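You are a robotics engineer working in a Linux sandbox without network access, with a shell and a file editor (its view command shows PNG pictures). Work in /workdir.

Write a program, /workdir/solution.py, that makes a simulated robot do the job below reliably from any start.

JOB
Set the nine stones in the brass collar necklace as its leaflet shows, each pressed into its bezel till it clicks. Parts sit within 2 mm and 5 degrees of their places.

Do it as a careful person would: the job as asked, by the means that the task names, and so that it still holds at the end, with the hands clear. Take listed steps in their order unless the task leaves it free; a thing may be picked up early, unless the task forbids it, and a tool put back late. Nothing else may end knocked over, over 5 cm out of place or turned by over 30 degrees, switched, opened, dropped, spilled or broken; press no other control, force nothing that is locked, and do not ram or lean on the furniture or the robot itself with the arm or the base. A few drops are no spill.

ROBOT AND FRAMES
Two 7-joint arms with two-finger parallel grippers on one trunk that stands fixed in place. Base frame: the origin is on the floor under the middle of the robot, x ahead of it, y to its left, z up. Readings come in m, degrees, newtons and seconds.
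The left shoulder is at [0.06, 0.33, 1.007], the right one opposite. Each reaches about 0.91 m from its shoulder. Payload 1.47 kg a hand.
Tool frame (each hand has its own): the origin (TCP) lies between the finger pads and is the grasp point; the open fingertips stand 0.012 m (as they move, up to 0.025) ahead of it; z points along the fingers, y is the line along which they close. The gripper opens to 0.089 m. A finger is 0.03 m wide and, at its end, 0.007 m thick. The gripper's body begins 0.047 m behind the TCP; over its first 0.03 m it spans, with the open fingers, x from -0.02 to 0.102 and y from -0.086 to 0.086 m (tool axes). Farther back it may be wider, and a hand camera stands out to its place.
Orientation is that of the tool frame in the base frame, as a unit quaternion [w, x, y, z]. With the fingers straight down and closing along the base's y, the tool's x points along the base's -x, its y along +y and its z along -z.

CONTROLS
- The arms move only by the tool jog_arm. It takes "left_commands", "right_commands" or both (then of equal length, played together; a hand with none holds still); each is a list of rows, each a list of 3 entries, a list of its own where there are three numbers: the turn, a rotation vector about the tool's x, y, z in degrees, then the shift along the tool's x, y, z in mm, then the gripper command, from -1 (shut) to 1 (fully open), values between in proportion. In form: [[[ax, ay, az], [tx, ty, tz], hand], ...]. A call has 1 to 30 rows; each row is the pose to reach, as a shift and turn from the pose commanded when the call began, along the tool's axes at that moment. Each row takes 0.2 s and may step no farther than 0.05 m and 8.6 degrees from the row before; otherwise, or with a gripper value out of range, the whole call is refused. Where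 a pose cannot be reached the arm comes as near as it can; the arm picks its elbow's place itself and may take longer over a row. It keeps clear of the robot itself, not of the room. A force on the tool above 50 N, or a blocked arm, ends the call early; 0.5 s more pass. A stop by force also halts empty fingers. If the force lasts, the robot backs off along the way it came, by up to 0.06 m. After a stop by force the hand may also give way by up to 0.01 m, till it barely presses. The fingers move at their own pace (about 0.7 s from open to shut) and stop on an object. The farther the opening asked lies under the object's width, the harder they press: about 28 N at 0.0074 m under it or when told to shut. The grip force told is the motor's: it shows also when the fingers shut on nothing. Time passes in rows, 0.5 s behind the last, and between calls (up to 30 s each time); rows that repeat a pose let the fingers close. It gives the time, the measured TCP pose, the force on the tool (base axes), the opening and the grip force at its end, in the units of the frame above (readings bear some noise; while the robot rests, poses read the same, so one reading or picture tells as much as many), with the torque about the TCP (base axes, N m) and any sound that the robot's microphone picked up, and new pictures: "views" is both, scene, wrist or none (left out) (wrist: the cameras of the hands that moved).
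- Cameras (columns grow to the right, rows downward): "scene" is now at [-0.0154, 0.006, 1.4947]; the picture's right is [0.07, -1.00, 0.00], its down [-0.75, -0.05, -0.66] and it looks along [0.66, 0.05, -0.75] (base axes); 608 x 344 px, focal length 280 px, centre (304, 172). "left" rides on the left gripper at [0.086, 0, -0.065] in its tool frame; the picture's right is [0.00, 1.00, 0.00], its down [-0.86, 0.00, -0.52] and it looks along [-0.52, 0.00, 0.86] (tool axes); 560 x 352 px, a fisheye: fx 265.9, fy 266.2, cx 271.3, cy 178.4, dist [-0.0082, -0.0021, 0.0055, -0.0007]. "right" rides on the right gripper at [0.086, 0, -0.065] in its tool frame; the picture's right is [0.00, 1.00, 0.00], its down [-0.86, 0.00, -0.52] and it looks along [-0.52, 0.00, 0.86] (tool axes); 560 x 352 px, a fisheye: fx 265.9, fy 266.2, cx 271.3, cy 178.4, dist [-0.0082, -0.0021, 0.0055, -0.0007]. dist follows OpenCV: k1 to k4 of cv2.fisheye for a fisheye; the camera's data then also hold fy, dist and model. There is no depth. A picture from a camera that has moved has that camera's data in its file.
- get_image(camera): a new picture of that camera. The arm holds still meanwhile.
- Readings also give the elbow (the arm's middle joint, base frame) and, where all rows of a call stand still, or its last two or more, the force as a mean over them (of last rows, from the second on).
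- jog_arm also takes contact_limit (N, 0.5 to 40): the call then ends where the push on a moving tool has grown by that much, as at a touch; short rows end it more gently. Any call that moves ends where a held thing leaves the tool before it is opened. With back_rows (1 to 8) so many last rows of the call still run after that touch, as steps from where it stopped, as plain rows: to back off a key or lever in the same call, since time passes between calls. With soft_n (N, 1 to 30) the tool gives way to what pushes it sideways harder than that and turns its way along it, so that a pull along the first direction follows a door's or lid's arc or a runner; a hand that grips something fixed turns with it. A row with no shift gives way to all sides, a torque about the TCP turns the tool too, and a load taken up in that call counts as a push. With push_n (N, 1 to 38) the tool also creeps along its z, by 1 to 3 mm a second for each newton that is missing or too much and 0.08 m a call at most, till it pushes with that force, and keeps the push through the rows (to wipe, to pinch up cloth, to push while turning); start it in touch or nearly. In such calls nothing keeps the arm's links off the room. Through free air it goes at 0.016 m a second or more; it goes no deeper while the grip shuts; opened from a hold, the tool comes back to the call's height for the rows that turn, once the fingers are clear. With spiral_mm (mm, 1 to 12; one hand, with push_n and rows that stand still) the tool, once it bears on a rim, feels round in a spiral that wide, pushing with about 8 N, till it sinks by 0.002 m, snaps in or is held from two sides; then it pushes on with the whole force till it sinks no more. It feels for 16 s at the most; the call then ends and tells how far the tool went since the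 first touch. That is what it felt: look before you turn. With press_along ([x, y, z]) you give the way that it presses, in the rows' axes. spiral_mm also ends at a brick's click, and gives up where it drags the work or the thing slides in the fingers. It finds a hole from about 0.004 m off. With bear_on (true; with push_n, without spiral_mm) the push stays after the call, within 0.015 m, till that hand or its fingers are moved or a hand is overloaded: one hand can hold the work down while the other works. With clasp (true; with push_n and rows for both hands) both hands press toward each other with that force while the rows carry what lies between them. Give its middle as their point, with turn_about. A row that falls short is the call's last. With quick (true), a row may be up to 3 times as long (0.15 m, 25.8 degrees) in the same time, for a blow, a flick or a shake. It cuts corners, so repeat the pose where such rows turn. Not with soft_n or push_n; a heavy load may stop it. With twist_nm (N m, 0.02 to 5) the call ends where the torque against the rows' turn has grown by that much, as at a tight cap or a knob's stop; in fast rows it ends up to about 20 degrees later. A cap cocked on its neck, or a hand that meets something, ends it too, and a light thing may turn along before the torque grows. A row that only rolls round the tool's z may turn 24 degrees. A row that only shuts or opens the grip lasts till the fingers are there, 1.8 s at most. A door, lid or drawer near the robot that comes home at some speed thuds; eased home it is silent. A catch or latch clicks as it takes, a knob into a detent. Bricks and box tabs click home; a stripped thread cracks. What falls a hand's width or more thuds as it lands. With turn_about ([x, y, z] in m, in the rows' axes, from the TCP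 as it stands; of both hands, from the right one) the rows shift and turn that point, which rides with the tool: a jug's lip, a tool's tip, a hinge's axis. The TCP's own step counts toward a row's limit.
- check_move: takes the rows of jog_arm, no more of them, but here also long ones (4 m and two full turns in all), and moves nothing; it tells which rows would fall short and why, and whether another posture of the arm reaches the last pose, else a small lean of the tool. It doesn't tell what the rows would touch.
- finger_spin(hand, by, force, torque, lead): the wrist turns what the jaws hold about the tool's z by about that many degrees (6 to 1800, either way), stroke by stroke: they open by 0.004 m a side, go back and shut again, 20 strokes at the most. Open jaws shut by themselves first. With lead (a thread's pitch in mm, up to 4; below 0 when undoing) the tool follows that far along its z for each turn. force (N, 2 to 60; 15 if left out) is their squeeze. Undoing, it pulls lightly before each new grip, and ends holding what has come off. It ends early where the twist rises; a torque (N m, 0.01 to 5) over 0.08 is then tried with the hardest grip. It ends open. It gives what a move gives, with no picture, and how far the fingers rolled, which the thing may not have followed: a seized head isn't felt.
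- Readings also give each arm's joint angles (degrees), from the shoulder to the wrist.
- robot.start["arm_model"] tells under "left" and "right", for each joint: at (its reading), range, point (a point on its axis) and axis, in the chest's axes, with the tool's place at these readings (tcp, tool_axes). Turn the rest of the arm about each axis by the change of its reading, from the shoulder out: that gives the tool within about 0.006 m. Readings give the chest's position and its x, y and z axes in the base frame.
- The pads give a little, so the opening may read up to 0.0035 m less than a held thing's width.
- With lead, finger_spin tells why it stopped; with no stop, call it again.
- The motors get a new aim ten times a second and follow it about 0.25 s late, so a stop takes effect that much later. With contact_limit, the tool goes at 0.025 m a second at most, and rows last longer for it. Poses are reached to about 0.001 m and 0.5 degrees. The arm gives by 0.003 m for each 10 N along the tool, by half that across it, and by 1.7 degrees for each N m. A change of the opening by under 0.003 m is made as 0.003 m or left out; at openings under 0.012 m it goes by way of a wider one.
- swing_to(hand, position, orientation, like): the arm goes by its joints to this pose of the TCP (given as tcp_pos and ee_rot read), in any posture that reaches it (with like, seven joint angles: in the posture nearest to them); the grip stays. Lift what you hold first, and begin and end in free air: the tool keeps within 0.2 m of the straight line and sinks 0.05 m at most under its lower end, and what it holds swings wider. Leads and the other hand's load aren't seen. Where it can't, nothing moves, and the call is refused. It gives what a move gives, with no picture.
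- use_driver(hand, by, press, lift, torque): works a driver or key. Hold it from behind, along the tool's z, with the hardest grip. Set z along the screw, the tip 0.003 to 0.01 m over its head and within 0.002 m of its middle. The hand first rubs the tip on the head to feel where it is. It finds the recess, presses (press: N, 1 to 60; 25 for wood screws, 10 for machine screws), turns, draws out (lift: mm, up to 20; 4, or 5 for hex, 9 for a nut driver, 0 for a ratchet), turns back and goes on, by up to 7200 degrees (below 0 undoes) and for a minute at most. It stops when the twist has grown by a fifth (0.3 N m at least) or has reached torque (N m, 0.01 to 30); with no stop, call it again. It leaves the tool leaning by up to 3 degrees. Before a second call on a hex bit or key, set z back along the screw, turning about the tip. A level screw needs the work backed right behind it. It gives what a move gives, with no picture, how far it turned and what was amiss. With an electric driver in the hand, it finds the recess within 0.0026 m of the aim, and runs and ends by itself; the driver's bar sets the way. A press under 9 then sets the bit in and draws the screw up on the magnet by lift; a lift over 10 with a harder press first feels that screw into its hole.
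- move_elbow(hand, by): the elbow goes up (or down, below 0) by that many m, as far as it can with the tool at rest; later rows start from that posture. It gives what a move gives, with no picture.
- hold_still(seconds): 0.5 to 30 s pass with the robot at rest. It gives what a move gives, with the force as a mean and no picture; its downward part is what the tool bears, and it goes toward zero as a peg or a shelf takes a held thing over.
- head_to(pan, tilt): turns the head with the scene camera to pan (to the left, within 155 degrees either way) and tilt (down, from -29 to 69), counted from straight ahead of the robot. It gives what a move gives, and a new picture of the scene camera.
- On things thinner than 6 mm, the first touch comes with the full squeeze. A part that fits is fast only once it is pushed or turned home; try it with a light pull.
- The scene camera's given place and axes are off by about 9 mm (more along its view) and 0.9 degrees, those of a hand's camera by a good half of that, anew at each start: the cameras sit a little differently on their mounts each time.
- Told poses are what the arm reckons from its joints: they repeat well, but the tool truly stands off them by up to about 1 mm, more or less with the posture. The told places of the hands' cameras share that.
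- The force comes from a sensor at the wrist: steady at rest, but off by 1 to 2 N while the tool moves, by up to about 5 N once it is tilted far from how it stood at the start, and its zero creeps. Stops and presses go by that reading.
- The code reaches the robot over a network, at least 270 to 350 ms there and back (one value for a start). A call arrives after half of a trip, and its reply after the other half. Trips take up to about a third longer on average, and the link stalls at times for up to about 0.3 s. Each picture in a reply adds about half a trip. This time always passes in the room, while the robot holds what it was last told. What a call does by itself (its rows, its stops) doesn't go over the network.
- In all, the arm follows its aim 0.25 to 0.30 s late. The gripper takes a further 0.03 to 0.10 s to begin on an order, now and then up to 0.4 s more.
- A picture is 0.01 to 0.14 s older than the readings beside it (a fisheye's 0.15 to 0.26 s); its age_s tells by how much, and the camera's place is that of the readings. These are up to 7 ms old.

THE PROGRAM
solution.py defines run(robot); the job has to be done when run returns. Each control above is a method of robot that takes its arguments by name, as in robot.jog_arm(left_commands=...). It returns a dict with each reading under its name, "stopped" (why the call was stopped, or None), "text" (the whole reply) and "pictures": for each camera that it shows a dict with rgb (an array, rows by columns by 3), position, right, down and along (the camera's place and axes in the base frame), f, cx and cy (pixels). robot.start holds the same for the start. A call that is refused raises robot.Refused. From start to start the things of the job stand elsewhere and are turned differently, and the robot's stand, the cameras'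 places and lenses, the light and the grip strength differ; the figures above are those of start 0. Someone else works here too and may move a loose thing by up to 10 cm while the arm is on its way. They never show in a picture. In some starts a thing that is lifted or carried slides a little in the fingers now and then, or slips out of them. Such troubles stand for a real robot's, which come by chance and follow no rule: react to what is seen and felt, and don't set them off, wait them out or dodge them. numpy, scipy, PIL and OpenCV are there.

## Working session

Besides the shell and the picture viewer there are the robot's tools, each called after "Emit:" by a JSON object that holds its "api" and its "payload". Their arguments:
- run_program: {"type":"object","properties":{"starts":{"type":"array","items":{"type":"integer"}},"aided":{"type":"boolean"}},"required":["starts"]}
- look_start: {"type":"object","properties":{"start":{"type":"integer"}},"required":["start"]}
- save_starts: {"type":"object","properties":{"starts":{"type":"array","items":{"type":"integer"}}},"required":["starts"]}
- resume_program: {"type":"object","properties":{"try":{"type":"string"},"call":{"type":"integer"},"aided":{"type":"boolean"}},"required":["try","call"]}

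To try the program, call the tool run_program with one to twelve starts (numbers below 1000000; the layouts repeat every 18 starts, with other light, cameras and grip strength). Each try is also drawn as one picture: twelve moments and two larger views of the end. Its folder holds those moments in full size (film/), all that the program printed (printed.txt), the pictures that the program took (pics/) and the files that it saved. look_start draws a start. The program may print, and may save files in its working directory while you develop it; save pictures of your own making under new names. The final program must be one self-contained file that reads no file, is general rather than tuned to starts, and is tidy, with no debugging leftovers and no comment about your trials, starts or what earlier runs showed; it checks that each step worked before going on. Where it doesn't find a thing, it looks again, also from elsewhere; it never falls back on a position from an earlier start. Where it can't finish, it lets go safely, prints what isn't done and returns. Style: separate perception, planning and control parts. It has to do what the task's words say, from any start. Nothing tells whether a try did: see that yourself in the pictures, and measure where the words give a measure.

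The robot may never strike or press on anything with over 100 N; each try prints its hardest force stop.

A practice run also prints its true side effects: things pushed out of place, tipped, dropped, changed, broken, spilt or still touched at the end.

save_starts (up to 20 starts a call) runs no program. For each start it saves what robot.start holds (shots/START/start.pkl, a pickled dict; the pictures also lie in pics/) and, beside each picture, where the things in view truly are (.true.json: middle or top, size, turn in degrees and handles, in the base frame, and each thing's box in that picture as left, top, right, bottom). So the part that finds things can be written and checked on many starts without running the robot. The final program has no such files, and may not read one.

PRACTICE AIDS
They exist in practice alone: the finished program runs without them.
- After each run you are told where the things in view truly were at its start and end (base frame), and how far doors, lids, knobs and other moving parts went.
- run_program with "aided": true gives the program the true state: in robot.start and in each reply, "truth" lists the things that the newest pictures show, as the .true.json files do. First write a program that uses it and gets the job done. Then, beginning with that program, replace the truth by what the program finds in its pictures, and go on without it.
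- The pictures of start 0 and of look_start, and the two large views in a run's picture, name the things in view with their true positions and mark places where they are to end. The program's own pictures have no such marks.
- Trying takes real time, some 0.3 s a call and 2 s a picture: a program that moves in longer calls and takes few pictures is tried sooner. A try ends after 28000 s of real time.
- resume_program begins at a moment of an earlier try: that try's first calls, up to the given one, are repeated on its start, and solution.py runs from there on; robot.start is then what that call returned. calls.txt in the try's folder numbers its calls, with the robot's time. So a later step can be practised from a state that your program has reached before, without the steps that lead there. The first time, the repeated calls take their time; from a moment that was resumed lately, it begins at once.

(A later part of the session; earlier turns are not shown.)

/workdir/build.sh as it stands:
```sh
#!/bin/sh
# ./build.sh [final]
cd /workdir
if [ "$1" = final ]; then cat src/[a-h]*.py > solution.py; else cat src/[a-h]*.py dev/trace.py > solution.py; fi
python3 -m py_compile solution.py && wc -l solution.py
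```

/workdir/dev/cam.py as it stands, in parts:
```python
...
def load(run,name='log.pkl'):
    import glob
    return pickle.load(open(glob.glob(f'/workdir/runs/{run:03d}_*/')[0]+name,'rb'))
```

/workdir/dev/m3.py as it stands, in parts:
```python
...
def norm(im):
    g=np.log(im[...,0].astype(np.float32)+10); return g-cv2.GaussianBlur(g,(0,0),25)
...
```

Emit:
{"api": "run_program", "payload": {"starts": [1,3,4,5,12,15], "aided": true}}

```text
start 1: the program ran to its end; ended at 492 s after 265 calls; force stops 0; side effects: none; picture: runs/021_start1/film.png
truly, at the start (base frame, m): brass collar on its setting block middle [0.569, -0.043, 0.758], turned -86.0 degrees; square red stone middle [0.509, 0.188, 0.753], turned 99.0 degrees; round white stone middle [0.56, -0.227, 0.753], turned -96.0 degrees; oval green stone middle [0.479, -0.236, 0.753], turned -8.0 degrees; round pink stone middle [0.625, 0.184, 0.751], turned 78.0 degrees; large purple stone middle [0.559, 0.25, 0.753], turned -25.0 degrees; round pink stone middle [0.482, -0.288, 0.753], turned 17.0 degrees; oval green stone middle [0.473, 0.166, 0.753], turned 140.0 degrees; round white stone middle [0.477, 0.254, 0.753], turned -23.0 degrees; square red stone middle [0.597, -0.235, 0.753], turned -169.0 degrees; blue stone board middle [0.575, -0.272, 0.743], turned -92.0 degrees; grey stone board middle [0.528, 0.239, 0.743], turned -79.0 degrees; necklace leaflet middle [0.826, -0.026, 0.873], turned -99.0 degrees
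truly, at the end (base frame, m): brass collar on its setting block middle [0.569, -0.043, 0.758], turned -86.0 degrees; square red stone middle [0.509, 0.188, 0.753], turned 99.0 degrees; round white stone middle [0.56, -0.227, 0.753], turned -96.0 degrees; oval green stone middle [0.545, -0.115, 0.779], turned 94.0 degrees; round pink stone middle [0.625, 0.184, 0.751], turned 78.0 degrees; large purple stone middle [0.511, -0.047, 0.779], turned -87.0 degrees; round pink stone middle [0.482, -0.288, 0.753], turned 17.0 degrees; oval green stone middle [0.536, 0.026, 0.779], turned 96.0 degrees; round white stone middle [0.477, 0.254, 0.753], turned -23.0 degrees; square red stone middle [0.597, -0.235, 0.753], turned -169.0 degrees; grey stone board middle [0.528, 0.239, 0.743], turned -79.0 degrees; blue stone board middle [0.575, -0.272, 0.743], turned -92.0 degrees; crank handle middle [0.665, 0.479, 0.759], turned -90.0 degrees; empty yellow core middle [0.735, 0.51, 0.771], turned -90.0 degrees
Trying again: no purple stone lies where one was seen.
Trying again: the green stone does not go into its bezel.
All nine stones are set.

start 3: the program ran to its end; ended at 405 s after 213 calls; force stops 0; side effects: none; picture: runs/021_start3/film.png
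truly, at the start (base frame, m): brass collar on its setting block middle [0.472, 0.094, 0.758], turned 25.0 degrees; square red stone middle [0.443, 0.36, 0.753], turned 67.0 degrees; round white stone middle [0.401, -0.115, 0.753], turned -147.0 degrees; oval green stone middle [0.474, -0.098, 0.753], turned -161.0 degrees; round pink stone middle [0.432, 0.29, 0.753], turned -90.0 degrees; large purple stone middle [0.474, 0.275, 0.753], turned 1.0 degrees; round pink stone middle [0.589, -0.179, 0.753], turned 112.0 degrees; oval green stone middle [0.545, 0.264, 0.753], turned -48.0 degrees; round white stone middle [0.612, 0.364, 0.751], turned -122.0 degrees; square red stone middle [0.498, -0.186, 0.753], turned 27.0 degrees; grey stone board middle [0.5, 0.32, 0.743], turned -90.0 degrees; blue stone board middle [0.503, -0.156, 0.743], turned -87.0 degrees; crank handle middle [0.615, 0.579, 0.759], turned -90.0 degrees
truly, at the end (base frame, m): brass collar on its setting block middle [0.472, 0.094, 0.758], turned 25.0 degrees; square red stone middle [0.443, 0.36, 0.753], turned 67.0 degrees; oval green stone middle [0.42, 0.039, 0.779], turned -153.0 degrees; large purple stone middle [0.497, 0.041, 0.779], turned 21.0 degrees; round pink stone middle [0.589, -0.179, 0.753], turned 112.0 degrees; oval green stone middle [0.548, 0.098, 0.779], turned -160.0 degrees; round white stone middle [0.612, 0.364, 0.751], turned -122.0 degrees; square red stone middle [0.498, -0.186, 0.753], turned 27.0 degrees; grey stone board middle [0.5, 0.32, 0.743], turned -90.0 degrees; crank handle middle [0.615, 0.579, 0.759], turned -90.0 degrees; spindle cap middle [0.685, 0.55, 0.747], turned 90.0 degrees; empty yellow core middle [0.685, 0.61, 0.771], turned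 -90.0 degrees; blue stone board middle [0.503, -0.156, 0.743], turned -87.0 degrees
All nine stones are set.

start 4: the program ran to its end; ended at 650 s after 351 calls; force stops 0; side effects: none; picture: runs/021_start4/film.png
truly, at the start (base frame, m): brass collar on its setting block middle [0.467, -0.075, 0.758], turned -148.0 degrees; square red stone middle [0.544, 0.238, 0.75], turned 168.0 degrees; round white stone middle [0.416, -0.278, 0.753], turned -49.0 degrees; oval green stone middle [0.523, -0.354, 0.753], turned -39.0 degrees; round pink stone middle [0.392, 0.121, 0.751], turned 141.0 degrees; large purple stone middle [0.476, 0.237, 0.751], turned -44.0 degrees; round pink stone middle [0.471, -0.31, 0.753], turned -149.0 degrees; oval green stone middle [0.403, 0.189, 0.753], turned 86.0 degrees; round white stone middle [0.472, 0.168, 0.753], turned 39.0 degrees; square red stone middle [0.392, -0.311, 0.753], turned -8.0 degrees; grey stone board middle [0.502, 0.164, 0.743], turned -89.0 degrees; blue stone board middle [0.484, -0.343, 0.743], turned -107.0 degrees; necklace leaflet middle [0.75, 0.012, 0.873], turned -91.0 degrees
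truly, at the end (base frame, m): brass collar on its setting block middle [0.467, -0.075, 0.758], turned -148.0 degrees; square red stone middle [0.544, 0.238, 0.75], turned 169.0 degrees; round white stone middle [0.416, -0.278, 0.753], turned -49.0 degrees; oval green stone middle [0.392, -0.089, 0.779], turned 32.0 degrees; round pink stone middle [0.392, 0.121, 0.751], turned 142.0 degrees; large purple stone middle [0.436, -0.026, 0.779], turned -145.0 degrees; round pink stone middle [0.471, -0.31, 0.753], turned -149.0 degrees; oval green stone middle [0.512, -0.014, 0.779], turned 35.0 degrees; round white stone middle [0.474, 0.168, 0.753], turned 39.0 degrees; square red stone middle [0.392, -0.311, 0.753], turned -8.0 degrees; blue stone board middle [0.484, -0.343, 0.743], turned -107.0 degrees; crank handle middle [0.615, 0.429, 0.759], turned -90.0 degrees; empty yellow core middle [0.685, 0.46, 0.771], turned -90.0 degrees; spindle cap middle [0.685, 0.4, 0.747], turned 90.0 degrees; grey stone board middle [0.504, 0.163, 0.743], turned -89.0 degrees; winder base middle [0.665, 0.675, 0.773], turned -90.0 degrees
Trying again: the green stone does not go into its bezel.
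All nine stones are set.

start 5: the program ran to its end; ended at 513 s after 267 calls; force stops 0; side effects: none; picture: runs/021_start5/film.png
truly, at the start (base frame, m): brass collar on its setting block middle [0.533, -0.002, 0.758], turned -12.0 degrees; square red stone middle [0.587, 0.187, 0.753], turned 164.0 degrees; round white stone middle [0.474, -0.339, 0.753], turned 34.0 degrees; oval green stone middle [0.65, -0.195, 0.747], turned 94.0 degrees; round pink stone middle [0.44, 0.229, 0.753], turned -120.0 degrees; large purple stone middle [0.53, 0.261, 0.753], turned -154.0 degrees; round pink stone middle [0.591, -0.306, 0.753], turned 129.0 degrees; oval green stone middle [0.469, 0.158, 0.753], turned 9.0 degrees; round white stone middle [0.583, 0.264, 0.753], turned -145.0 degrees; square red stone middle [0.492, -0.216, 0.75], turned -86.0 degrees; grey stone board middle [0.516, 0.204, 0.743], turned -91.0 degrees; blue stone board middle [0.512, -0.288, 0.743], turned -81.0 degrees
truly, at the end (base frame, m): brass collar on its setting block middle [0.533, -0.002, 0.758], turned -12.0 degrees; square red stone middle [0.587, 0.187, 0.753], turned 164.0 degrees; round white stone middle [0.474, -0.339, 0.753], turned 34.0 degrees; oval green stone middle [0.596, -0.044, 0.779], turned 169.0 degrees; round pink stone middle [0.44, 0.229, 0.753], turned -120.0 degrees; large purple stone middle [0.521, -0.059, 0.779], turned 166.0 degrees; round pink stone middle [0.591, -0.306, 0.753], turned 129.0 degrees; oval green stone middle [0.458, -0.015, 0.779], turned 167.0 degrees; round white stone middle [0.583, 0.264, 0.753], turned -145.0 degrees; square red stone middle [0.492, -0.216, 0.75], turned -86.0 degrees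; blue stone board middle [0.512, -0.288, 0.743], turned -81.0 degrees; crank handle middle [0.665, 0.479, 0.759], turned -90.0 degrees; grey stone board middle [0.516, 0.204, 0.743], turned -91.0 degrees; empty yellow core middle [0.735, 0.51, 0.771], turned -90.0 degrees; spindle cap middle [0.735, 0.45, 0.747], turned 90.0 degrees
Trying again: stopped in row 10 (left hand): the held thing left the tool; the commanded pose is now the measured one.
Trying again: the green stone does not go into its bezel.
All nine stones are set.

start 12: the program ran to its end; ended at 630 s after 340 calls; force stops 0; side effects: none; picture: runs/021_start12/film.png
truly, at the start (base frame, m): brass collar on its setting block middle [0.536, 0.07, 0.758], turned -167.0 degrees; square red stone middle [0.447, 0.345, 0.753], turned 31.0 degrees; round white stone middle [0.555, -0.136, 0.753], turned -161.0 degrees; oval green stone middle [0.508, -0.215, 0.751], turned 1.0 degrees; round pink stone middle [0.473, 0.388, 0.753], turned -120.0 degrees; large purple stone middle [0.597, 0.249, 0.753], turned -56.0 degrees; round pink stone middle [0.627, -0.161, 0.753], turned -134.0 degrees; oval green stone middle [0.609, 0.301, 0.753], turned 62.0 degrees; round white stone middle [0.631, 0.342, 0.753], turned -23.0 degrees; square red stone middle [0.649, -0.118, 0.753], turned 69.0 degrees; grey stone board middle [0.529, 0.331, 0.743], turned -101.0 degrees; blue stone board middle [0.572, -0.136, 0.743], turned -85.0 degrees; necklace leaflet middle [0.811, 0.08, 0.873], turned -89.0 degrees; crank handle middle [0.665, 0.579, 0.759], turned -90.0 degrees
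truly, at the end (base frame, m): brass collar on its setting block middle [0.536, 0.069, 0.758], turned -167.0 degrees; round white stone middle [0.554, -0.137, 0.753], turned -161.0 degrees; oval green stone middle [0.461, 0.08, 0.779], turned -168.0 degrees; round pink stone middle [0.473, 0.388, 0.753], turned -120.0 degrees; large purple stone middle [0.523, 0.126, 0.779], turned -163.0 degrees; round pink stone middle [0.627, -0.162, 0.753], turned -134.0 degrees; oval green stone middle [0.599, 0.112, 0.779], turned 13.0 degrees; round white stone middle [0.631, 0.342, 0.753], turned -23.0 degrees; square red stone middle [0.648, -0.119, 0.753], turned 69.0 degrees; grey stone board middle [0.529, 0.331, 0.743], turned -101.0 degrees; crank handle middle [0.665, 0.579, 0.759], turned -90.0 degrees
All nine stones are set.

start 15: the program ran to its end; ended at 508 s after 262 calls; force stops 0; side effects: none; picture: runs/021_start15/film.png
truly, at the start (base frame, m): brass collar on its setting block middle [0.58, -0.081, 0.758], turned 96.0 degrees; square red stone middle [0.551, 0.107, 0.753], turned -7.0 degrees; round white stone middle [0.513, -0.345, 0.753], turned -110.0 degrees; oval green stone middle [0.562, -0.262, 0.753], turned 75.0 degrees; round pink stone middle [0.451, 0.167, 0.751], turned -69.0 degrees; large purple stone middle [0.532, 0.196, 0.753], turned 29.0 degrees; round pink stone middle [0.628, -0.37, 0.753], turned -26.0 degrees; oval green stone middle [0.653, 0.222, 0.751], turned -28.0 degrees; round white stone middle [0.486, 0.209, 0.753], turned 85.0 degrees; square red stone middle [0.648, -0.312, 0.753], turned -23.0 degrees; blue stone board middle [0.546, -0.313, 0.743], turned -87.0 degrees; grey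 stone board middle [0.563, 0.16, 0.743], turned -98.0 degrees
truly, at the end (base frame, m): brass collar on its setting block middle [0.58, -0.081, 0.758], turned 96.0 degrees; square red stone middle [0.551, 0.107, 0.753], turned -7.0 degrees; round white stone middle [0.513, -0.345, 0.753], turned -110.0 degrees; oval green stone middle [0.616, -0.148, 0.779], turned 99.0 degrees; round pink stone middle [0.451, 0.167, 0.751], turned -69.0 degrees; large purple stone middle [0.638, -0.075, 0.779], turned -87.0 degrees; round pink stone middle [0.628, -0.37, 0.753], turned -26.0 degrees; oval green stone middle [0.601, -0.008, 0.779], turned -84.0 degrees; round white stone middle [0.486, 0.209, 0.753], turned 85.0 degrees; square red stone middle [0.648, -0.312, 0.753], turned -23.0 degrees; blue stone board middle [0.546, -0.313, 0.743], turned -87.0 degrees; crank handle middle [0.665, 0.429, 0.759], turned -90.0 degrees; empty yellow core middle [0.735, 0.46, 0.771], turned -90.0 degrees; grey stone board middle [0.563, 0.16, 0.743], turned -98.0 degrees
Trying again: the green stone has slid in the fingers.
All nine stones are set.
```

```bash
cd /workdir && cp solution_020.py solution.py && cat > dev/y2.py <<'EOF'
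import pickle,glob,numpy as np,collections
def yaw(ax): return np.degrees(np.arctan2(ax[1,1],ax[0,1]))-90
w=lambda a:(a+90)%180-90
rows=[]
for p in sorted(glob.glob('/workdir/runs/01[3-9]_start*/log.pkl')+glob.glob('/workdir/runs/021_start*/log.pkl')):
    L=pickle.load(open(p,'rb')); prev=None
    for i,e in enumerate(L):
        if 'check' not in e: continue
        n,o,ax,r=e['check']
        if n not in('green','purple') or ax[2,2]<0.99 or r is None: continue
        T=[t for t in e['truth'] if n in t['name'] and t['name'].endswith('stone')]
        if not T: continue
        t=min(T,key=lambda t:np.linalg.norm(o-t['centre']))
        if np.linalg.norm(o-t['centre'])>0.006: continue
        held=o[2]>0.79
        cl=e['tool'][1][:,1]; rel=w(t['yaw']-(np.degrees(np.arctan2(cl[1],cl[0]))-90))
        rec=dict(p=p[14:-8],i=i,n=n,held=held,exp=w(yaw(ax)-t['yaw']),seen=w(yaw(r[1])-t['yaw']),rel=rel,tilt=t['tilt'],lean=np.degrees(np.arccos(-e['tool'][1][2,2])))
        rows.append(rec)
pickle.dump(rows,open('/tmp/y2.pkl','wb'))
for n in('purple','green'):
    for held in(False,True):
        R=[r for r in rows if r['n']==n and r['held']==held]
        a=np.array([[r['exp'],r['seen']] for r in R])
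        print(n,'held' if held else 'pick',len(R),'rms exp %.2f seen %.2f corr %.2f'%(*np.sqrt((a**2).mean(0)),np.corrcoef(a.T)[0,1]),' mad',np.median(abs(a),0).round(2),'mix',[round(float(np.sqrt((((1-k)*a[:,0]+k*a[:,1])**2).mean())),2) for k in(0,.2,.3,.5,.7,1)])
for r in rows:
    if r['held'] and abs(.7*r['exp']+.3*r['seen'])>2.4: print({k:(round(float(v),1) if isinstance(v,float) else v) for k,v in r.items()})
EOF
timeout 550 python3 dev/y2.py
```

```text
purple pick 47 rms exp 0.75 seen 1.47 corr 0.44  mad [0.47 0.61] mix [0.75, 0.78, 0.82, 0.96, 1.15, 1.47]
purple held 49 rms exp 2.49 seen 1.18 corr 0.11  mad [0.67 0.91] mix [2.49, 2.03, 1.82, 1.43, 1.17, 1.18]
green pick 115 rms exp 0.96 seen 1.92 corr 0.44  mad [0.61 1.3 ] mix [0.96, 0.99, 1.05, 1.23, 1.48, 1.92]
green held 102 rms exp 2.94 seen 2.25 corr 0.19  mad [0.89 1.31] mix [2.94, 2.48, 2.29, 2.02, 1.95, 2.25]
{'p': '013_start0', 'i': 106, 'n': 'green', 'held': np.True_, 'exp': 3.1, 'seen': 2.6, 'rel': 88.7, 'tilt': 0, 'lean': 5.9}
{'p': '015_start11', 'i': 22, 'n': 'purple', 'held': np.True_, 'exp': -3.6, 'seen': -0.2, 'rel': -89.7, 'tilt': 0, 'lean': 6.2}
{'p': '015_start2', 'i': 45, 'n': 'green', 'held': np.True_, 'exp': -1.8, 'seen': -5.5, 'rel': -89.3, 'tilt': 0, 'lean': 6.0}
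{'p': '015_start3', 'i': 40, 'n': 'green', 'held': np.True_, 'exp': 11.8, 'seen': 3.6, 'rel': 78.5, 'tilt': 1, 'lean': 6.1}
{'p': '015_start5', 'i': 40, 'n': 'green', 'held': np.True_, 'exp': -10.1, 'seen': 3.1, 'rel': -78.3, 'tilt': 1, 'lean': 6.1}
{'p': '015_start6', 'i': 51, 'n': 'green', 'held': np.True_, 'exp': 1.3, 'seen': 6.4, 'rel': -88.1, 'tilt': 0, 'lean': 6.2}
{'p': '017_start3', 'i': 22, 'n': 'purple', 'held': np.True_, 'exp': 10.4, 'seen': 1.2, 'rel': 79.4, 'tilt': 1, 'lean': 5.9}
{'p': '017_start7', 'i': 227, 'n': 'green', 'held': np.True_, 'exp': 13.3, 'seen': 2.2, 'rel': 76.7, 'tilt': 1, 'lean': 6.2}
{'p': '019_start13', 'i': 107, 'n': 'green', 'held': np.True_, 'exp': 12.4, 'seen': 0.8, 'rel': 77.5, 'tilt': 1, 'lean': 6.0}
{'p': '019_start2', 'i': 40, 'n': 'purple', 'held': np.True_, 'exp': -12.1, 'seen': -0.9, 'rel': -77.9, 'tilt': 0, 'lean': 0.2}
{'p': '019_start2', 'i': 127, 'n': 'green', 'held': np.True_, 'exp': -12.3, 'seen': -4.4, 'rel': -77.8, 'tilt': 1, 'lean': 6.2}
{'p': '021_start5', 'i': 55, 'n': 'green', 'held': np.True_, 'exp': -1.5, 'seen': -5.1, 'rel': -88.4, 'tilt': 0, 'lean': 0.3}/workdir/dev/y2.py:17: RuntimeWarning: invalid value encountered in arccos
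  rec=dict(p=p[14:-8],i=i,n=n,held=held,exp=w(yaw(ax)-t['yaw']),seen=w(yaw(r[1])-t['yaw']),rel=rel,tilt=t['tilt'],lean=np.degrees(np.arccos(-e['tool'][1][2,2])))
```

```bash
cd /workdir && cat > dev/y3.py <<'EOF'
import pickle,glob,numpy as np,collections
w=lambda a:(a+90)%180-90
out=[]
for p in sorted(glob.glob('/workdir/runs/01[3-9]_start*/log.pkl')+glob.glob('/workdir/runs/021_start*/log.pkl')):
    L=pickle.load(open(p,'rb')); H=collections.defaultdict(list)
    for i,e in enumerate(L):
        T=e['truth']; b=[t for t in T if 'setting block' in t['name']]
        if not b: continue
        b=b[0]; a=np.radians(b['yaw'])
        for t in T:
            if t['name'] in('oval green stone','large purple stone'):
                d=np.array(t['centre'][:2])-b['centre'][:2]; x=d@[np.cos(a),np.sin(a)]; y=d@[-np.sin(a),np.cos(a)]
                for ang in ((46.1,-46.1) if 'green' in t['name'] else (0,)):
                    if np.hypot(x-.0975*np.sin(np.radians(ang)),y-.0394+.0975*np.cos(np.radians(ang)))<0.005:
                        H[ang].append((i,t['centre'][2],w(t['yaw']-b['yaw']),round(e['opening']*1000)))
    for ang,h in H.items():
        held=[x for x in h if x[1]>0.79]; 
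        if not held: continue
        after=[x for x in h if x[0]>held[-1][0]]
        if len(after)<2: continue
        out.append((p[14:-8],ang,held[-1][2],after[0][1],after[0][2],after[-1][2]))
for o in out:
    if abs(o[-1])>=3 or abs(o[-2])>=3: print(o)
A=np.array([o[2:] for o in out if not o[0].startswith('021')]); G=np.array([o[1]!=0 for o in out if not o[0].startswith('021')])
for m in(G,~G): print(m.sum(),'rms held/in bezel/final',np.sqrt((A[m][:,[0,2,3]]**2).mean(0)).round(2),'d1',(A[m][:,2]-A[m][:,0]).std().round(2),'d2',(A[m][:,3]-A[m][:,2]).std().round(2))
EOF
timeout 550 python3 dev/y3.py
```

```text
('013_start14', 46.1, 3.0, 0.779, -3.0, -4.0)
('013_start2', 46.1, 0.0, 0.78, 3.0, 3.0)
('015_start0', 0, 1.0, 0.78, -2.0, -3.0)
('015_start10', -46.1, 1.0, 0.78, -3.0, -2.0)
('015_start14', 46.1, 0.0, 0.78, -4.0, -2.0)
('015_start2', 46.1, 2.0, 0.78, 5.0, 4.0)
('015_start3', -46.1, -12.0, 0.78, -3.0, -2.0)
('015_start5', 0, 0.0, 0.78, 5.0, 3.0)
('015_start5', 46.1, -1.0, 0.78, -5.0, -2.0)
('015_start6', 46.1, -2.0, 0.78, -4.0, -4.0)
('015_start8', 46.1, 2.0, 0.78, -5.0, -3.0)
('015_start9', -46.1, -2.0, 0.78, 3.0, 3.0)
('017_start3', 0, -1.0, 0.78, 4.0, 3.0)
('021_start12', 0, 1.0, 0.78, 4.0, 4.0)
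('021_start12', 46.1, 1.0, 0.78, -3.0, -1.0)
('021_start15', 0, 0.0, 0.78, -4.0, -3.0)
('021_start15', -46.1, 0.0, 0.78, 4.0, 3.0)
('021_start3', 0, 0.0, 0.78, -4.0, -4.0)
('021_start3', -46.1, 0.0, 0.78, 3.0, 2.0)
('021_start4', 0, 0.0, 0.78, 5.0, 3.0)
('021_start5', 0, -2.0, 0.78, -3.0, -2.0)
71 rms held/in bezel/final [1.95 1.79 1.57] d1 2.33 d2 0.77
36 rms held/in bezel/final [1.03 1.41 1.21] d1 1.81 d2 0.58
```

```bash
cd /workdir && ./build.sh final && cmp solution.py runs/020_start101/solution.py && echo same
```

```text
1986 solution.py
same
```

Emit:
{"api": "run_program", "payload": {"starts": [113,114,115,116,117,118,2012,2014,3004,3006,4013,4020], "aided": false}}

```text
start 113: the program ran to its end; ended at 744 s after 393 calls; force stops 0; side effects: none; picture: runs/022_start113/film.png
truly, at the start (base frame, m): brass collar on its setting block middle [0.533, -0.002, 0.758], turned -12.0 degrees; square red stone middle [0.587, 0.187, 0.753], turned 164.0 degrees; round white stone middle [0.474, -0.339, 0.753], turned 34.0 degrees; oval green stone middle [0.65, -0.195, 0.747], turned 94.0 degrees; round pink stone middle [0.44, 0.229, 0.753], turned -120.0 degrees; large purple stone middle [0.53, 0.261, 0.753], turned -154.0 degrees; round pink stone middle [0.591, -0.306, 0.753], turned 129.0 degrees; oval green stone middle [0.469, 0.158, 0.753], turned 9.0 degrees; round white stone middle [0.583, 0.264, 0.753], turned -145.0 degrees; square red stone middle [0.492, -0.216, 0.75], turned -86.0 degrees; blue stone board middle [0.512, -0.288, 0.743], turned -81.0 degrees; grey stone board middle [0.516, 0.204, 0.743], turned -91.0 degrees; necklace leaflet middle [0.82, -0.068, 0.873], turned -87.0 degrees
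truly, at the end (base frame, m): brass collar on its setting block middle [0.533, -0.002, 0.758], turned -12.0 degrees; square red stone middle [0.445, 0.054, 0.779], turned 78.0 degrees; round white stone middle [0.622, -0.019, 0.779], turned 93.0 degrees; oval green stone middle [0.596, -0.044, 0.779], turned 167.0 degrees; round pink stone middle [0.483, -0.042, 0.779], turned -132.0 degrees; large purple stone middle [0.521, -0.059, 0.779], turned 167.0 degrees; round pink stone middle [0.562, -0.059, 0.779], turned -141.0 degrees; oval green stone middle [0.458, -0.015, 0.779], turned -13.0 degrees; round white stone middle [0.445, 0.018, 0.779], turned -102.0 degrees; square red stone middle [0.636, 0.013, 0.779], turned 78.0 degrees; blue stone board middle [0.512, -0.288, 0.743], turned -81.0 degrees; crank handle middle [0.665, 0.479, 0.759], turned -90.0 degrees; grey stone board middle [0.516, 0.204, 0.743], turned -91.0 degrees; empty yellow core middle [0.735, 0.51, 0.771], turned -90.0 degrees
All nine stones are set.

start 114: the program ran to its end; ended at 1077 s after 547 calls; force stops 0; side effects: none; picture: runs/022_start114/film.png
truly, at the start (base frame, m): brass collar on its setting block middle [0.591, -0.077, 0.758], turned 65.0 degrees; square red stone middle [0.612, 0.126, 0.753], turned -180.0 degrees; round white stone middle [0.517, -0.309, 0.752], turned -105.0 degrees; oval green stone middle [0.615, -0.331, 0.753], turned -46.0 degrees; round pink stone middle [0.497, 0.23, 0.753], turned 103.0 degrees; large purple stone middle [0.573, 0.186, 0.753], turned 148.0 degrees; round pink stone middle [0.693, -0.36, 0.753], turned -153.0 degrees; oval green stone middle [0.677, 0.243, 0.751], turned 159.0 degrees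; round white stone middle [0.713, 0.185, 0.751], turned -2.0 degrees; square red stone middle [0.564, -0.393, 0.753], turned -152.0 degrees; grey stone board middle [0.6, 0.17, 0.743], turned -90.0 degrees; blue stone board middle [0.624, -0.345, 0.743], turned -96.0 degrees
truly, at the end (base frame, m): brass collar on its setting block middle [0.591, -0.077, 0.758], turned 65.0 degrees; square red stone middle [0.6, 0.027, 0.779], turned -115.0 degrees; round white stone middle [0.551, -0.157, 0.779], turned -102.0 degrees; oval green stone middle [0.586, -0.152, 0.779], turned -114.0 degrees; round pink stone middle [0.653, -0.061, 0.779], turned -162.0 degrees; large purple stone middle [0.643, -0.101, 0.779], turned 65.0 degrees; round pink stone middle [0.618, -0.134, 0.779], turned -9.0 degrees; oval green stone middle [0.646, -0.025, 0.779], turned -118.0 degrees; round white stone middle [0.628, 0.006, 0.779], turned 24.0 degrees; square red stone middle [0.516, -0.15, 0.779], turned -115.0 degrees; blue stone board middle [0.624, -0.345, 0.743], turned -96.0 degrees; crank handle middle [0.715, 0.429, 0.759], turned -90.0 degrees
Trying again: the green stone has slid in the fingers.
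Trying again: the green stone has slid in the fingers.
Trying again: stopped in row 4 (left hand): the held thing left the tool; the commanded pose is now the measured one.
All nine stones are set.

start 115: the program ran to its end; ended at 844 s after 419 calls; force stops 0; side effects: none; picture: runs/022_start115/film.png
truly, at the start (base frame, m): brass collar on its setting block middle [0.581, 0.009, 0.758], turned 164.0 degrees; square red stone middle [0.628, 0.228, 0.753], turned 122.0 degrees; round white stone middle [0.627, -0.228, 0.753], turned -131.0 degrees; oval green stone middle [0.515, -0.171, 0.753], turned -110.0 degrees; round pink stone middle [0.666, 0.345, 0.753], turned -86.0 degrees; large purple stone middle [0.507, 0.218, 0.753], turned 124.0 degrees; round pink stone middle [0.536, -0.277, 0.753], turned 90.0 degrees; oval green stone middle [0.612, 0.344, 0.751], turned -12.0 degrees; round white stone middle [0.526, 0.278, 0.753], turned 143.0 degrees; square red stone middle [0.714, -0.154, 0.747], turned 2.0 degrees; grey stone board middle [0.595, 0.27, 0.743], turned -82.0 degrees; blue stone board middle [0.58, -0.216, 0.743], turned -84.0 degrees
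truly, at the end (base frame, m): brass collar on its setting block middle [0.581, 0.009, 0.758], turned 164.0 degrees; square red stone middle [0.477, 0.0, 0.779], turned -106.0 degrees; round white stone middle [0.667, -0.017, 0.779], turned 80.0 degrees; oval green stone middle [0.656, 0.017, 0.779], turned -16.0 degrees; round pink stone middle [0.555, 0.067, 0.779], turned -13.0 degrees; large purple stone middle [0.596, 0.065, 0.779], turned 163.0 degrees; round pink stone middle [0.633, 0.045, 0.779], turned 89.0 degrees; oval green stone middle [0.521, 0.055, 0.779], turned 163.0 degrees; round white stone middle [0.494, 0.032, 0.779], turned 37.0 degrees; square red stone middle [0.665, -0.052, 0.779], turned 164.0 degrees; grey stone board middle [0.595, 0.27, 0.743], turned -82.0 degrees; blue stone board middle [0.58, -0.216, 0.743], turned -84.0 degrees; crank handle middle [0.715, 0.529, 0.759], turned -90.0 degrees
Trying again: the green stone has slid in the fingers.
All nine stones are set.

start 116: the program ran to its end; ended at 753 s after 390 calls; force stops 0; side effects: none; picture: runs/022_start116/film.png
truly, at the start (base frame, m): brass collar on its setting block middle [0.531, -0.034, 0.758], turned 79.0 degrees; square red stone middle [0.61, 0.18, 0.753], turned -95.0 degrees; round white stone middle [0.57, -0.257, 0.753], turned 5.0 degrees; oval green stone middle [0.649, -0.297, 0.753], turned 72.0 degrees; round pink stone middle [0.538, 0.147, 0.75], turned -71.0 degrees; large purple stone middle [0.507, 0.283, 0.753], turned -17.0 degrees; round pink stone middle [0.522, -0.309, 0.753], turned 61.0 degrees; oval green stone middle [0.493, 0.224, 0.753], turned -141.0 degrees; round white stone middle [0.45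, 0.245, 0.753], turned 50.0 degrees; square red stone middle [0.453, -0.281, 0.753], turned 95.0 degrees; grey stone board middle [0.541, 0.221, 0.743], turned -94.0 degrees; blue stone board middle [0.55, -0.27, 0.743], turned -90.0 degrees; necklace leaflet middle [0.83, 0.031, 0.873], turned -80.0 degrees
truly, at the end (base frame, m): brass collar on its setting block middle [0.53, -0.033, 0.758], turned 79.0 degrees; square red stone middle [0.513, 0.07, 0.779], turned -101.0 degrees; round white stone middle [0.512, -0.122, 0.779], turned 124.0 degrees; oval green stone middle [0.545, -0.108, 0.779], turned 79.0 degrees; round pink stone middle [0.586, -0.003, 0.779], turned -37.0 degrees; large purple stone middle [0.587, -0.045, 0.779], turned -100.0 degrees; round pink stone middle [0.571, -0.083, 0.779], turned 139.0 degrees; oval green stone middle [0.571, 0.03, 0.779], turned -102.0 degrees; round white stone middle [0.546, 0.055, 0.779], turned 12.0 degrees; square red stone middle [0.476, -0.123, 0.779], turned 79.0 degrees; blue stone board middle [0.55, -0.27, 0.743], turned -90.0 degrees; crank handle middle [0.665, 0.479, 0.759], turned -90.0 degrees; grey stone board middle [0.541, 0.221, 0.743], turned -94.0 degrees; empty yellow core middle [0.735, 0.51, 0.771], turned -90.0 degrees
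All nine stones are set.

start 117: the program ran to its end; ended at 892 s after 454 calls; force stops 0; side effects: none; picture: runs/022_start117/film.png
truly, at the start (base frame, m): brass collar on its setting block middle [0.577, 0.126, 0.758], turned -88.0 degrees; square red stone middle [0.494, 0.367, 0.751], turned -137.0 degrees; round white stone middle [0.622, -0.195, 0.75], turned 96.0 degrees; oval green stone middle [0.552, -0.082, 0.753], turned 161.0 degrees; round pink stone middle [0.634, 0.443, 0.75], turned -21.0 degrees; large purple stone middle [0.574, 0.418, 0.753], turned 165.0 degrees; round pink stone middle [0.484, -0.096, 0.752], turned 111.0 degrees; oval green stone middle [0.644, 0.305, 0.753], turned 36.0 degrees; round white stone middle [0.708, 0.344, 0.753], turned 117.0 degrees; square red stone middle [0.55, -0.183, 0.753], turned -63.0 degrees; grey stone board middle [0.606, 0.37, 0.743], turned -92.0 degrees; blue stone board middle [0.594, -0.122, 0.743], turned -88.0 degrees; crank handle middle [0.715, 0.629, 0.759], turned -90.0 degrees; spindle cap middle [0.785, 0.6, 0.747], turned 90.0 degrees; empty yellow core middle [0.785, 0.66, 0.771], turned -90.0 degrees
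truly, at the end (base frame, m): brass collar on its setting block middle [0.576, 0.126, 0.758], turned -88.0 degrees; square red stone middle [0.609, 0.225, 0.779], turned -88.0 degrees; round white stone middle [0.574, 0.216, 0.779], turned -71.0 degrees; oval green stone middle [0.551, 0.054, 0.779], turned 93.0 degrees; round pink stone middle [0.526, 0.164, 0.779], turned -74.0 degrees; large purple stone middle [0.519, 0.123, 0.779], turned 92.0 degrees; round pink stone middle [0.529, 0.083, 0.779], turned 56.0 degrees; oval green stone middle [0.545, 0.195, 0.779], turned 92.0 degrees; round white stone middle [0.582, 0.036, 0.779], turned 173.0 degrees; square red stone middle [0.617, 0.03, 0.779], turned 3.0 degrees; grey stone board middle [0.606, 0.37, 0.743], turned -92.0 degrees
All nine stones are set.

start 118: the program ran to its end; ended at 878 s after 434 calls; force stops 0; side effects: none; picture: runs/022_start118/film.png
truly, at the start (base frame, m): brass collar on its setting block middle [0.546, -0.025, 0.758], turned 105.0 degrees; square red stone middle [0.506, 0.196, 0.753], turned -107.0 degrees; round white stone middle [0.604, -0.308, 0.753], turned 179.0 degrees; oval green stone middle [0.662, -0.339, 0.75], turned -75.0 degrees; round pink stone middle [0.664, 0.219, 0.75], turned 19.0 degrees; large purple stone middle [0.46, 0.237, 0.753], turned -76.0 degrees; round pink stone middle [0.498, -0.235, 0.753], turned -96.0 degrees; oval green stone middle [0.622, 0.16, 0.753], turned -141.0 degrees; round white stone middle [0.564, 0.247, 0.753], turned -56.0 degrees; square red stone middle [0.493, -0.28, 0.753], turned -66.0 degrees; grey stone board middle [0.55, 0.22, 0.743], turned -90.0 degrees; blue stone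 board middle [0.561, -0.279, 0.743], turned -82.0 degrees
truly, at the end (base frame, m): brass collar on its setting block middle [0.546, -0.025, 0.758], turned 105.0 degrees; square red stone middle [0.485, 0.06, 0.779], turned 15.0 degrees; round white stone middle [0.568, -0.113, 0.779], turned -20.0 degrees; oval green stone middle [0.592, -0.086, 0.779], turned 105.0 degrees; round pink stone middle [0.582, 0.027, 0.779], turned 5.0 degrees; large purple stone middle [0.602, -0.01, 0.779], turned -74.0 degrees; round pink stone middle [0.604, -0.051, 0.779], turned 83.0 degrees; oval green stone middle [0.554, 0.05, 0.779], turned -75.0 degrees; round white stone middle [0.52, 0.061, 0.779], turned 56.0 degrees; square red stone middle [0.537, -0.129, 0.779], turned -165.0 degrees; blue stone board middle [0.561, -0.279, 0.743], turned -82.0 degrees; crank handle middle [0.665, 0.479, 0.759], turned -90.0 degrees; grey stone board middle [0.55, 0.22, 0.743], turned -90.0 degrees; empty yellow core middle [0.735, 0.51, 0.771], turned -90.0 degrees
All nine stones are set.

start 2012: the program ran to its end; ended at 1222 s after 595 calls; force stops 1, the hardest at 50 N; side effects: none; picture: runs/022_start2012/film.png
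truly, at the start (base frame, m): brass collar on its setting block middle [0.585, 0.123, 0.758], turned 160.0 degrees; square red stone middle [0.732, 0.328, 0.747], turned -4.0 degrees; round white stone middle [0.709, -0.085, 0.751], turned 70.0 degrees; oval green stone middle [0.525, -0.131, 0.747], turned -17.0 degrees; round pink stone middle [0.526, 0.408, 0.753], turned -28.0 degrees; large purple stone middle [0.52, 0.322, 0.753], turned -65.0 degrees; round pink stone middle [0.531, -0.194, 0.747], turned 111.0 degrees; oval green stone middle [0.622, 0.408, 0.753], turned 140.0 degrees; round white stone middle [0.639, 0.312, 0.753], turned -76.0 degrees; square red stone middle [0.667, -0.123, 0.753], turned 83.0 degrees; grey stone board middle [0.6, 0.376, 0.743], turned -93.0 degrees; blue stone board middle [0.66, -0.15, 0.743], turned -97.0 degrees
truly, at the end (base frame, m): brass collar on its setting block middle [0.586, 0.123, 0.758], turned 160.0 degrees; square red stone middle [0.666, 0.055, 0.779], turned -20.0 degrees; round white stone middle [0.501, 0.152, 0.779], turned -121.0 degrees; oval green stone middle [0.529, 0.173, 0.779], turned -19.0 degrees; round pink stone middle [0.565, 0.183, 0.779], turned -78.0 degrees; large purple stone middle [0.606, 0.177, 0.779], turned -20.0 degrees; round pink stone middle [0.641, 0.155, 0.779], turned -170.0 degrees; oval green stone middle [0.662, 0.125, 0.779], turned -20.0 degrees; round white stone middle [0.67, 0.09, 0.779], turned 130.0 degrees; square red stone middle [0.482, 0.122, 0.779], turned -110.0 degrees; grey stone board middle [0.6, 0.376, 0.743], turned -93.0 degrees
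Trying again: the fingers missed the pink stone.
All nine stones are set.

start 2014: the program ran to its end; ended at 1392 s after 685 calls; force stops 0; side effects: none; picture: runs/022_start2014/film.png
truly, at the start (base frame, m): brass collar on its setting block middle [0.519, -0.076, 0.758], turned -96.0 degrees; square red stone middle [0.546, 0.243, 0.751], turned -110.0 degrees; round white stone middle [0.584, -0.304, 0.753], turned -108.0 degrees; oval green stone middle [0.608, -0.365, 0.747], turned -21.0 degrees; round pink stone middle [0.529, 0.133, 0.753], turned 15.0 degrees; large purple stone middle [0.483, 0.129, 0.753], turned -10.0 degrees; round pink stone middle [0.469, -0.307, 0.753], turned 129.0 degrees; oval green stone middle [0.612, 0.24, 0.751], turned 95.0 degrees; round white stone middle [0.395, 0.122, 0.751], turned -17.0 degrees; square red stone middle [0.44, -0.341, 0.753], turned -80.0 degrees; grey stone board middle [0.504, 0.17, 0.743], turned -87.0 degrees; blue stone board middle [0.481, -0.339, 0.743], turned -107.0 degrees; necklace leaflet middle [0.768, -0.034, 0.873], turned -98.0 degrees; crank handle middle [0.615, 0.429, 0.759], turned -90.0 degrees
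truly, at the end (base frame, m): brass collar on its setting block middle [0.519, -0.076, 0.758], turned -96.0 degrees; square red stone middle [0.567, 0.017, 0.779], turned 174.0 degrees; round white stone middle [0.531, 0.013, 0.779], turned 28.0 degrees; oval green stone middle [0.483, -0.143, 0.779], turned -97.0 degrees; round pink stone middle [0.475, -0.03, 0.779], turned -56.0 degrees; large purple stone middle [0.462, -0.07, 0.779], turned -96.0 degrees; round pink stone middle [0.466, -0.111, 0.779], turned -166.0 degrees; round white stone middle [0.511, -0.166, 0.779], turned -170.0 degrees; square red stone middle [0.545, -0.177, 0.779], turned 174.0 degrees; blue stone board middle [0.481, -0.339, 0.743], turned -107.0 degrees; crank handle middle [0.615, 0.429, 0.759], turned -90.0 degrees; empty yellow core middle [0.685, 0.46, 0.771], turned -90.0 degrees; grey stone board middle [0.504, 0.17, 0.743], turned -87.0 degrees; winder base middle [0.665, 0.675, 0.773], turned -90.0 degrees
Trying again: no pink stone lies where one was seen.
Trying again: stopped in row 4 (left hand): the held thing left the tool; the commanded pose is now the measured one.
Trying again: something is in the way of the fingers.
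Trying again: stopped in row 5 (left hand): the held thing left the tool; the commanded pose is now the measured one.
All nine stones are set.

start 3004: the program ran to its end; ended at 958 s after 479 calls; force stops 0; side effects: none; picture: runs/022_start3004/film.png
truly, at the start (base frame, m): brass collar on its setting block middle [0.519, -0.076, 0.758], turned -96.0 degrees; square red stone middle [0.546, 0.243, 0.751], turned -110.0 degrees; round white stone middle [0.584, -0.304, 0.753], turned -108.0 degrees; oval green stone middle [0.608, -0.365, 0.747], turned -21.0 degrees; round pink stone middle [0.529, 0.133, 0.753], turned 15.0 degrees; large purple stone middle [0.483, 0.129, 0.753], turned -10.0 degrees; round pink stone middle [0.469, -0.307, 0.753], turned 129.0 degrees; oval green stone middle [0.612, 0.24, 0.751], turned 95.0 degrees; round white stone middle [0.395, 0.122, 0.751], turned -17.0 degrees; square red stone middle [0.44, -0.341, 0.753], turned -80.0 degrees; blue stone board middle [0.481, -0.339, 0.743], turned -107.0 degrees; grey stone board middle [0.504, 0.17, 0.743], turned -87.0 degrees; necklace leaflet middle [0.768, -0.034, 0.873], turned -98.0 degrees
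truly, at the end (base frame, m): brass collar on its setting block middle [0.52, -0.076, 0.758], turned -96.0 degrees; square red stone middle [0.567, 0.017, 0.779], turned 174.0 degrees; round white stone middle [0.511, -0.166, 0.779], turned -66.0 degrees; oval green stone middle [0.484, -0.143, 0.779], turned -97.0 degrees; round pink stone middle [0.475, -0.03, 0.779], turned 27.0 degrees; large purple stone middle [0.462, -0.07, 0.779], turned 83.0 degrees; round pink stone middle [0.466, -0.111, 0.779], turned 148.0 degrees; oval green stone middle [0.5, -0.003, 0.779], turned 84.0 degrees; round white stone middle [0.531, 0.013, 0.779], turned -80.0 degrees; square red stone middle [0.545, -0.177, 0.779], turned -6.0 degrees; blue stone board middle [0.481, -0.339, 0.743], turned -107.0 degrees; crank handle middle [0.615, 0.429, 0.759], turned -90.0 degrees; empty yellow core middle [0.685, 0.46, 0.771], turned -90.0 degrees; spindle cap middle [0.685, 0.4, 0.747], turned 90.0 degrees; grey stone board middle [0.504, 0.17, 0.743], turned -87.0 degrees; winder base middle [0.665, 0.675, 0.773], turned -90.0 degrees
All nine stones are set.

start 3006: the program ran to its end; ended at 1034 s after 515 calls; force stops 0; side effects: none; picture: runs/022_start3006/film.png
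truly, at the start (base frame, m): brass collar on its setting block middle [0.645, 0.011, 0.758], turned 2.0 degrees; square red stone middle [0.599, 0.209, 0.752], turned -17.0 degrees; round white stone middle [0.605, -0.291, 0.753], turned 168.0 degrees; oval green stone middle [0.621, -0.245, 0.753], turned 3.0 degrees; round pink stone middle [0.684, 0.338, 0.753], turned 43.0 degrees; large purple stone middle [0.537, 0.346, 0.751], turned -102.0 degrees; round pink stone middle [0.617, -0.174, 0.752], turned -165.0 degrees; oval green stone middle [0.751, 0.26, 0.753], turned 51.0 degrees; round white stone middle [0.7, 0.296, 0.753], turned -67.0 degrees; square red stone middle [0.758, -0.195, 0.751], turned 117.0 degrees; grey stone board middle [0.649, 0.283, 0.743], turned -85.0 degrees
truly, at the end (base frame, m): brass collar on its setting block middle [0.646, 0.01, 0.758], turned 2.0 degrees; square red stone middle [0.742, 0.05, 0.779], turned -178.0 degrees; round white stone middle [0.736, 0.015, 0.779], turned -69.0 degrees; oval green stone middle [0.576, -0.02, 0.779], turned -178.0 degrees; round pink stone middle [0.688, -0.037, 0.779], turned 85.0 degrees; large purple stone middle [0.648, -0.048, 0.779], turned -180.0 degrees; round pink stone middle [0.607, -0.04, 0.779], turned -96.0 degrees; oval green stone middle [0.717, -0.015, 0.779], turned 1.0 degrees; grey stone board middle [0.649, 0.283, 0.743], turned -85.0 degrees; blue stone board middle [0.655, -0.251, 0.743], turned -100.0 degrees
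Trying again: the green stone has slid in the fingers.
All nine stones are set.

start 4013: the program ran to its end; ended at 1054 s after 523 calls; force stops 0; side effects: none; picture: runs/022_start4013/film.png
truly, at the start (base frame, m): brass collar on its setting block middle [0.63, -0.074, 0.758], turned 1.0 degrees; square red stone middle [0.764, 0.153, 0.747], turned -122.0 degrees; round white stone middle [0.73, -0.319, 0.753], turned 171.0 degrees; oval green stone middle [0.565, -0.344, 0.753], turned -17.0 degrees; round pink stone middle [0.562, 0.259, 0.753], turned -31.0 degrees; large purple stone middle [0.688, 0.26, 0.753], turned -91.0 degrees; round pink stone middle [0.613, -0.28, 0.753], turned -169.0 degrees; oval green stone middle [0.656, 0.156, 0.751], turned -119.0 degrees; round white stone middle [0.604, 0.154, 0.751], turned -60.0 degrees; square red stone middle [0.618, -0.236, 0.753], turned -74.0 degrees; grey stone board middle [0.655, 0.228, 0.743], turned -87.0 degrees; blue stone board middle [0.632, -0.28, 0.743], turned -76.0 degrees
truly, at the end (base frame, m): brass collar on its setting block middle [0.631, -0.074, 0.758], turned 1.0 degrees; square red stone middle [0.729, -0.037, 0.779], turned -90.0 degrees; round white stone middle [0.541, -0.073, 0.779], turned -154.0 degrees; round pink stone middle [0.672, -0.123, 0.779], turned 33.0 degrees; large purple stone middle [0.631, -0.132, 0.779], turned -1.0 degrees; round pink stone middle [0.591, -0.124, 0.779], turned -86.0 degrees; oval green stone middle [0.702, -0.102, 0.779], turned 1.0 degrees; round white stone middle [0.721, -0.072, 0.779], turned 31.0 degrees; blue stone board middle [0.632, -0.28, 0.743], turned -76.0 degrees
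Trying again: the purple stone has slid in the fingers.
Trying again: stopped in row 7 (right hand): the held thing left the tool; the commanded pose is now the measured one.
Trying again: the green stone has slid in the fingers.
All nine stones are set.

start 4020: the program ran to its end; ended at 950 s after 480 calls; force stops 0; side effects: none; picture: runs/022_start4020/film.png
truly, at the start (base frame, m): brass collar on its setting block middle [0.591, -0.077, 0.758], turned 65.0 degrees; square red stone middle [0.612, 0.126, 0.753], turned -180.0 degrees; round white stone middle [0.517, -0.309, 0.752], turned -105.0 degrees; oval green stone middle [0.615, -0.331, 0.753], turned -46.0 degrees; round pink stone middle [0.497, 0.23, 0.753], turned 103.0 degrees; large purple stone middle [0.573, 0.186, 0.753], turned 148.0 degrees; round pink stone middle [0.693, -0.36, 0.753], turned -153.0 degrees; oval green stone middle [0.677, 0.243, 0.751], turned 159.0 degrees; round white stone middle [0.713, 0.185, 0.751], turned -2.0 degrees; square red stone middle [0.564, -0.393, 0.753], turned -152.0 degrees; grey stone board middle [0.6, 0.17, 0.743], turned -90.0 degrees; blue stone board middle [0.624, -0.345, 0.743], turned -96.0 degrees
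truly, at the end (base frame, m): brass collar on its setting block middle [0.591, -0.076, 0.758], turned 65.0 degrees; square red stone middle [0.6, 0.028, 0.779], turned -115.0 degrees; round white stone middle [0.551, -0.157, 0.779], turned -100.0 degrees; oval green stone middle [0.586, -0.152, 0.779], turned -116.0 degrees; round pink stone middle [0.653, -0.061, 0.779], turned -21.0 degrees; large purple stone middle [0.643, -0.101, 0.779], turned 65.0 degrees; round pink stone middle [0.618, -0.134, 0.779], turned -8.0 degrees; oval green stone middle [0.646, -0.025, 0.779], turned 65.0 degrees; round white stone middle [0.628, 0.006, 0.779], turned 53.0 degrees; square red stone middle [0.516, -0.149, 0.779], turned -115.0 degrees; blue stone board middle [0.624, -0.345, 0.743], turned -96.0 degrees; crank handle middle [0.715, 0.429, 0.759], turned -90.0 degrees
Trying again: the purple stone has slid in the fingers.
Trying again: stopped in row 6 (right hand): the held thing left the tool; the commanded pose is now the measured one.
All nine stones are set.
```

```bash
cd /workdir && cat > dev/ends.py <<'EOF'
import glob,cv2,numpy as np,re,sys
rows=[]
for s in sys.argv[2:]:
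    d=f'/workdir/runs/{sys.argv[1]}_start{s}'
    ps=sorted([p for p in glob.glob(d+'/pics/*.png') if 'scene' not in p],key=lambda p:int(re.findall(r'(\d+)_[a-z]+\.png',p)[0]))
    end=cv2.imread(sorted(glob.glob(d+'/film/*.png'))[-1])
    a=cv2.imread(ps[-1]); h,w=end.shape[:2]
    c=cv2.resize(end[int(h*.28):int(h*.72),int(w*.3):int(w*.74)],(560,352),interpolation=cv2.INTER_CUBIC)
    rows.append(np.hstack([a,c]))
cv2.imwrite('/tmp/end.png',np.vstack(rows))
EOF
python3 dev/ends.py 022 2014 3006 4013; grep -v "s jog_arm$\|s get_image$" runs/022_start2012/calls.txt | head -40; cat runs/022_start2012/printed.txt
```

```text
3 7.9 s head_to
20 36.3 s move_elbow
24 47.9 s move_elbow
41 73.3 s move_elbow
42 75.0 s swing_to
82 153.8 s move_elbow
99 188.5 s swing_to
150 288.9 s move_elbow
180 350.3 s move_elbow
214 419.7 s move_elbow
224 442.8 s move_elbow
231 457.6 s move_elbow
249 496.0 s move_elbow
251 499.7 s swing_to
266 532.6 s move_elbow
323 646.3 s move_elbow
368 743.4 s move_elbow
375 762.6 s move_elbow
476 957.3 s move_elbow
511 1031.3 s move_elbow
545 1115.7 s move_elbow
547 1119.3 s swing_to
562 1152.4 s move_elbow
Trying again: the fingers missed the pink stone.
All nine stones are set.
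```

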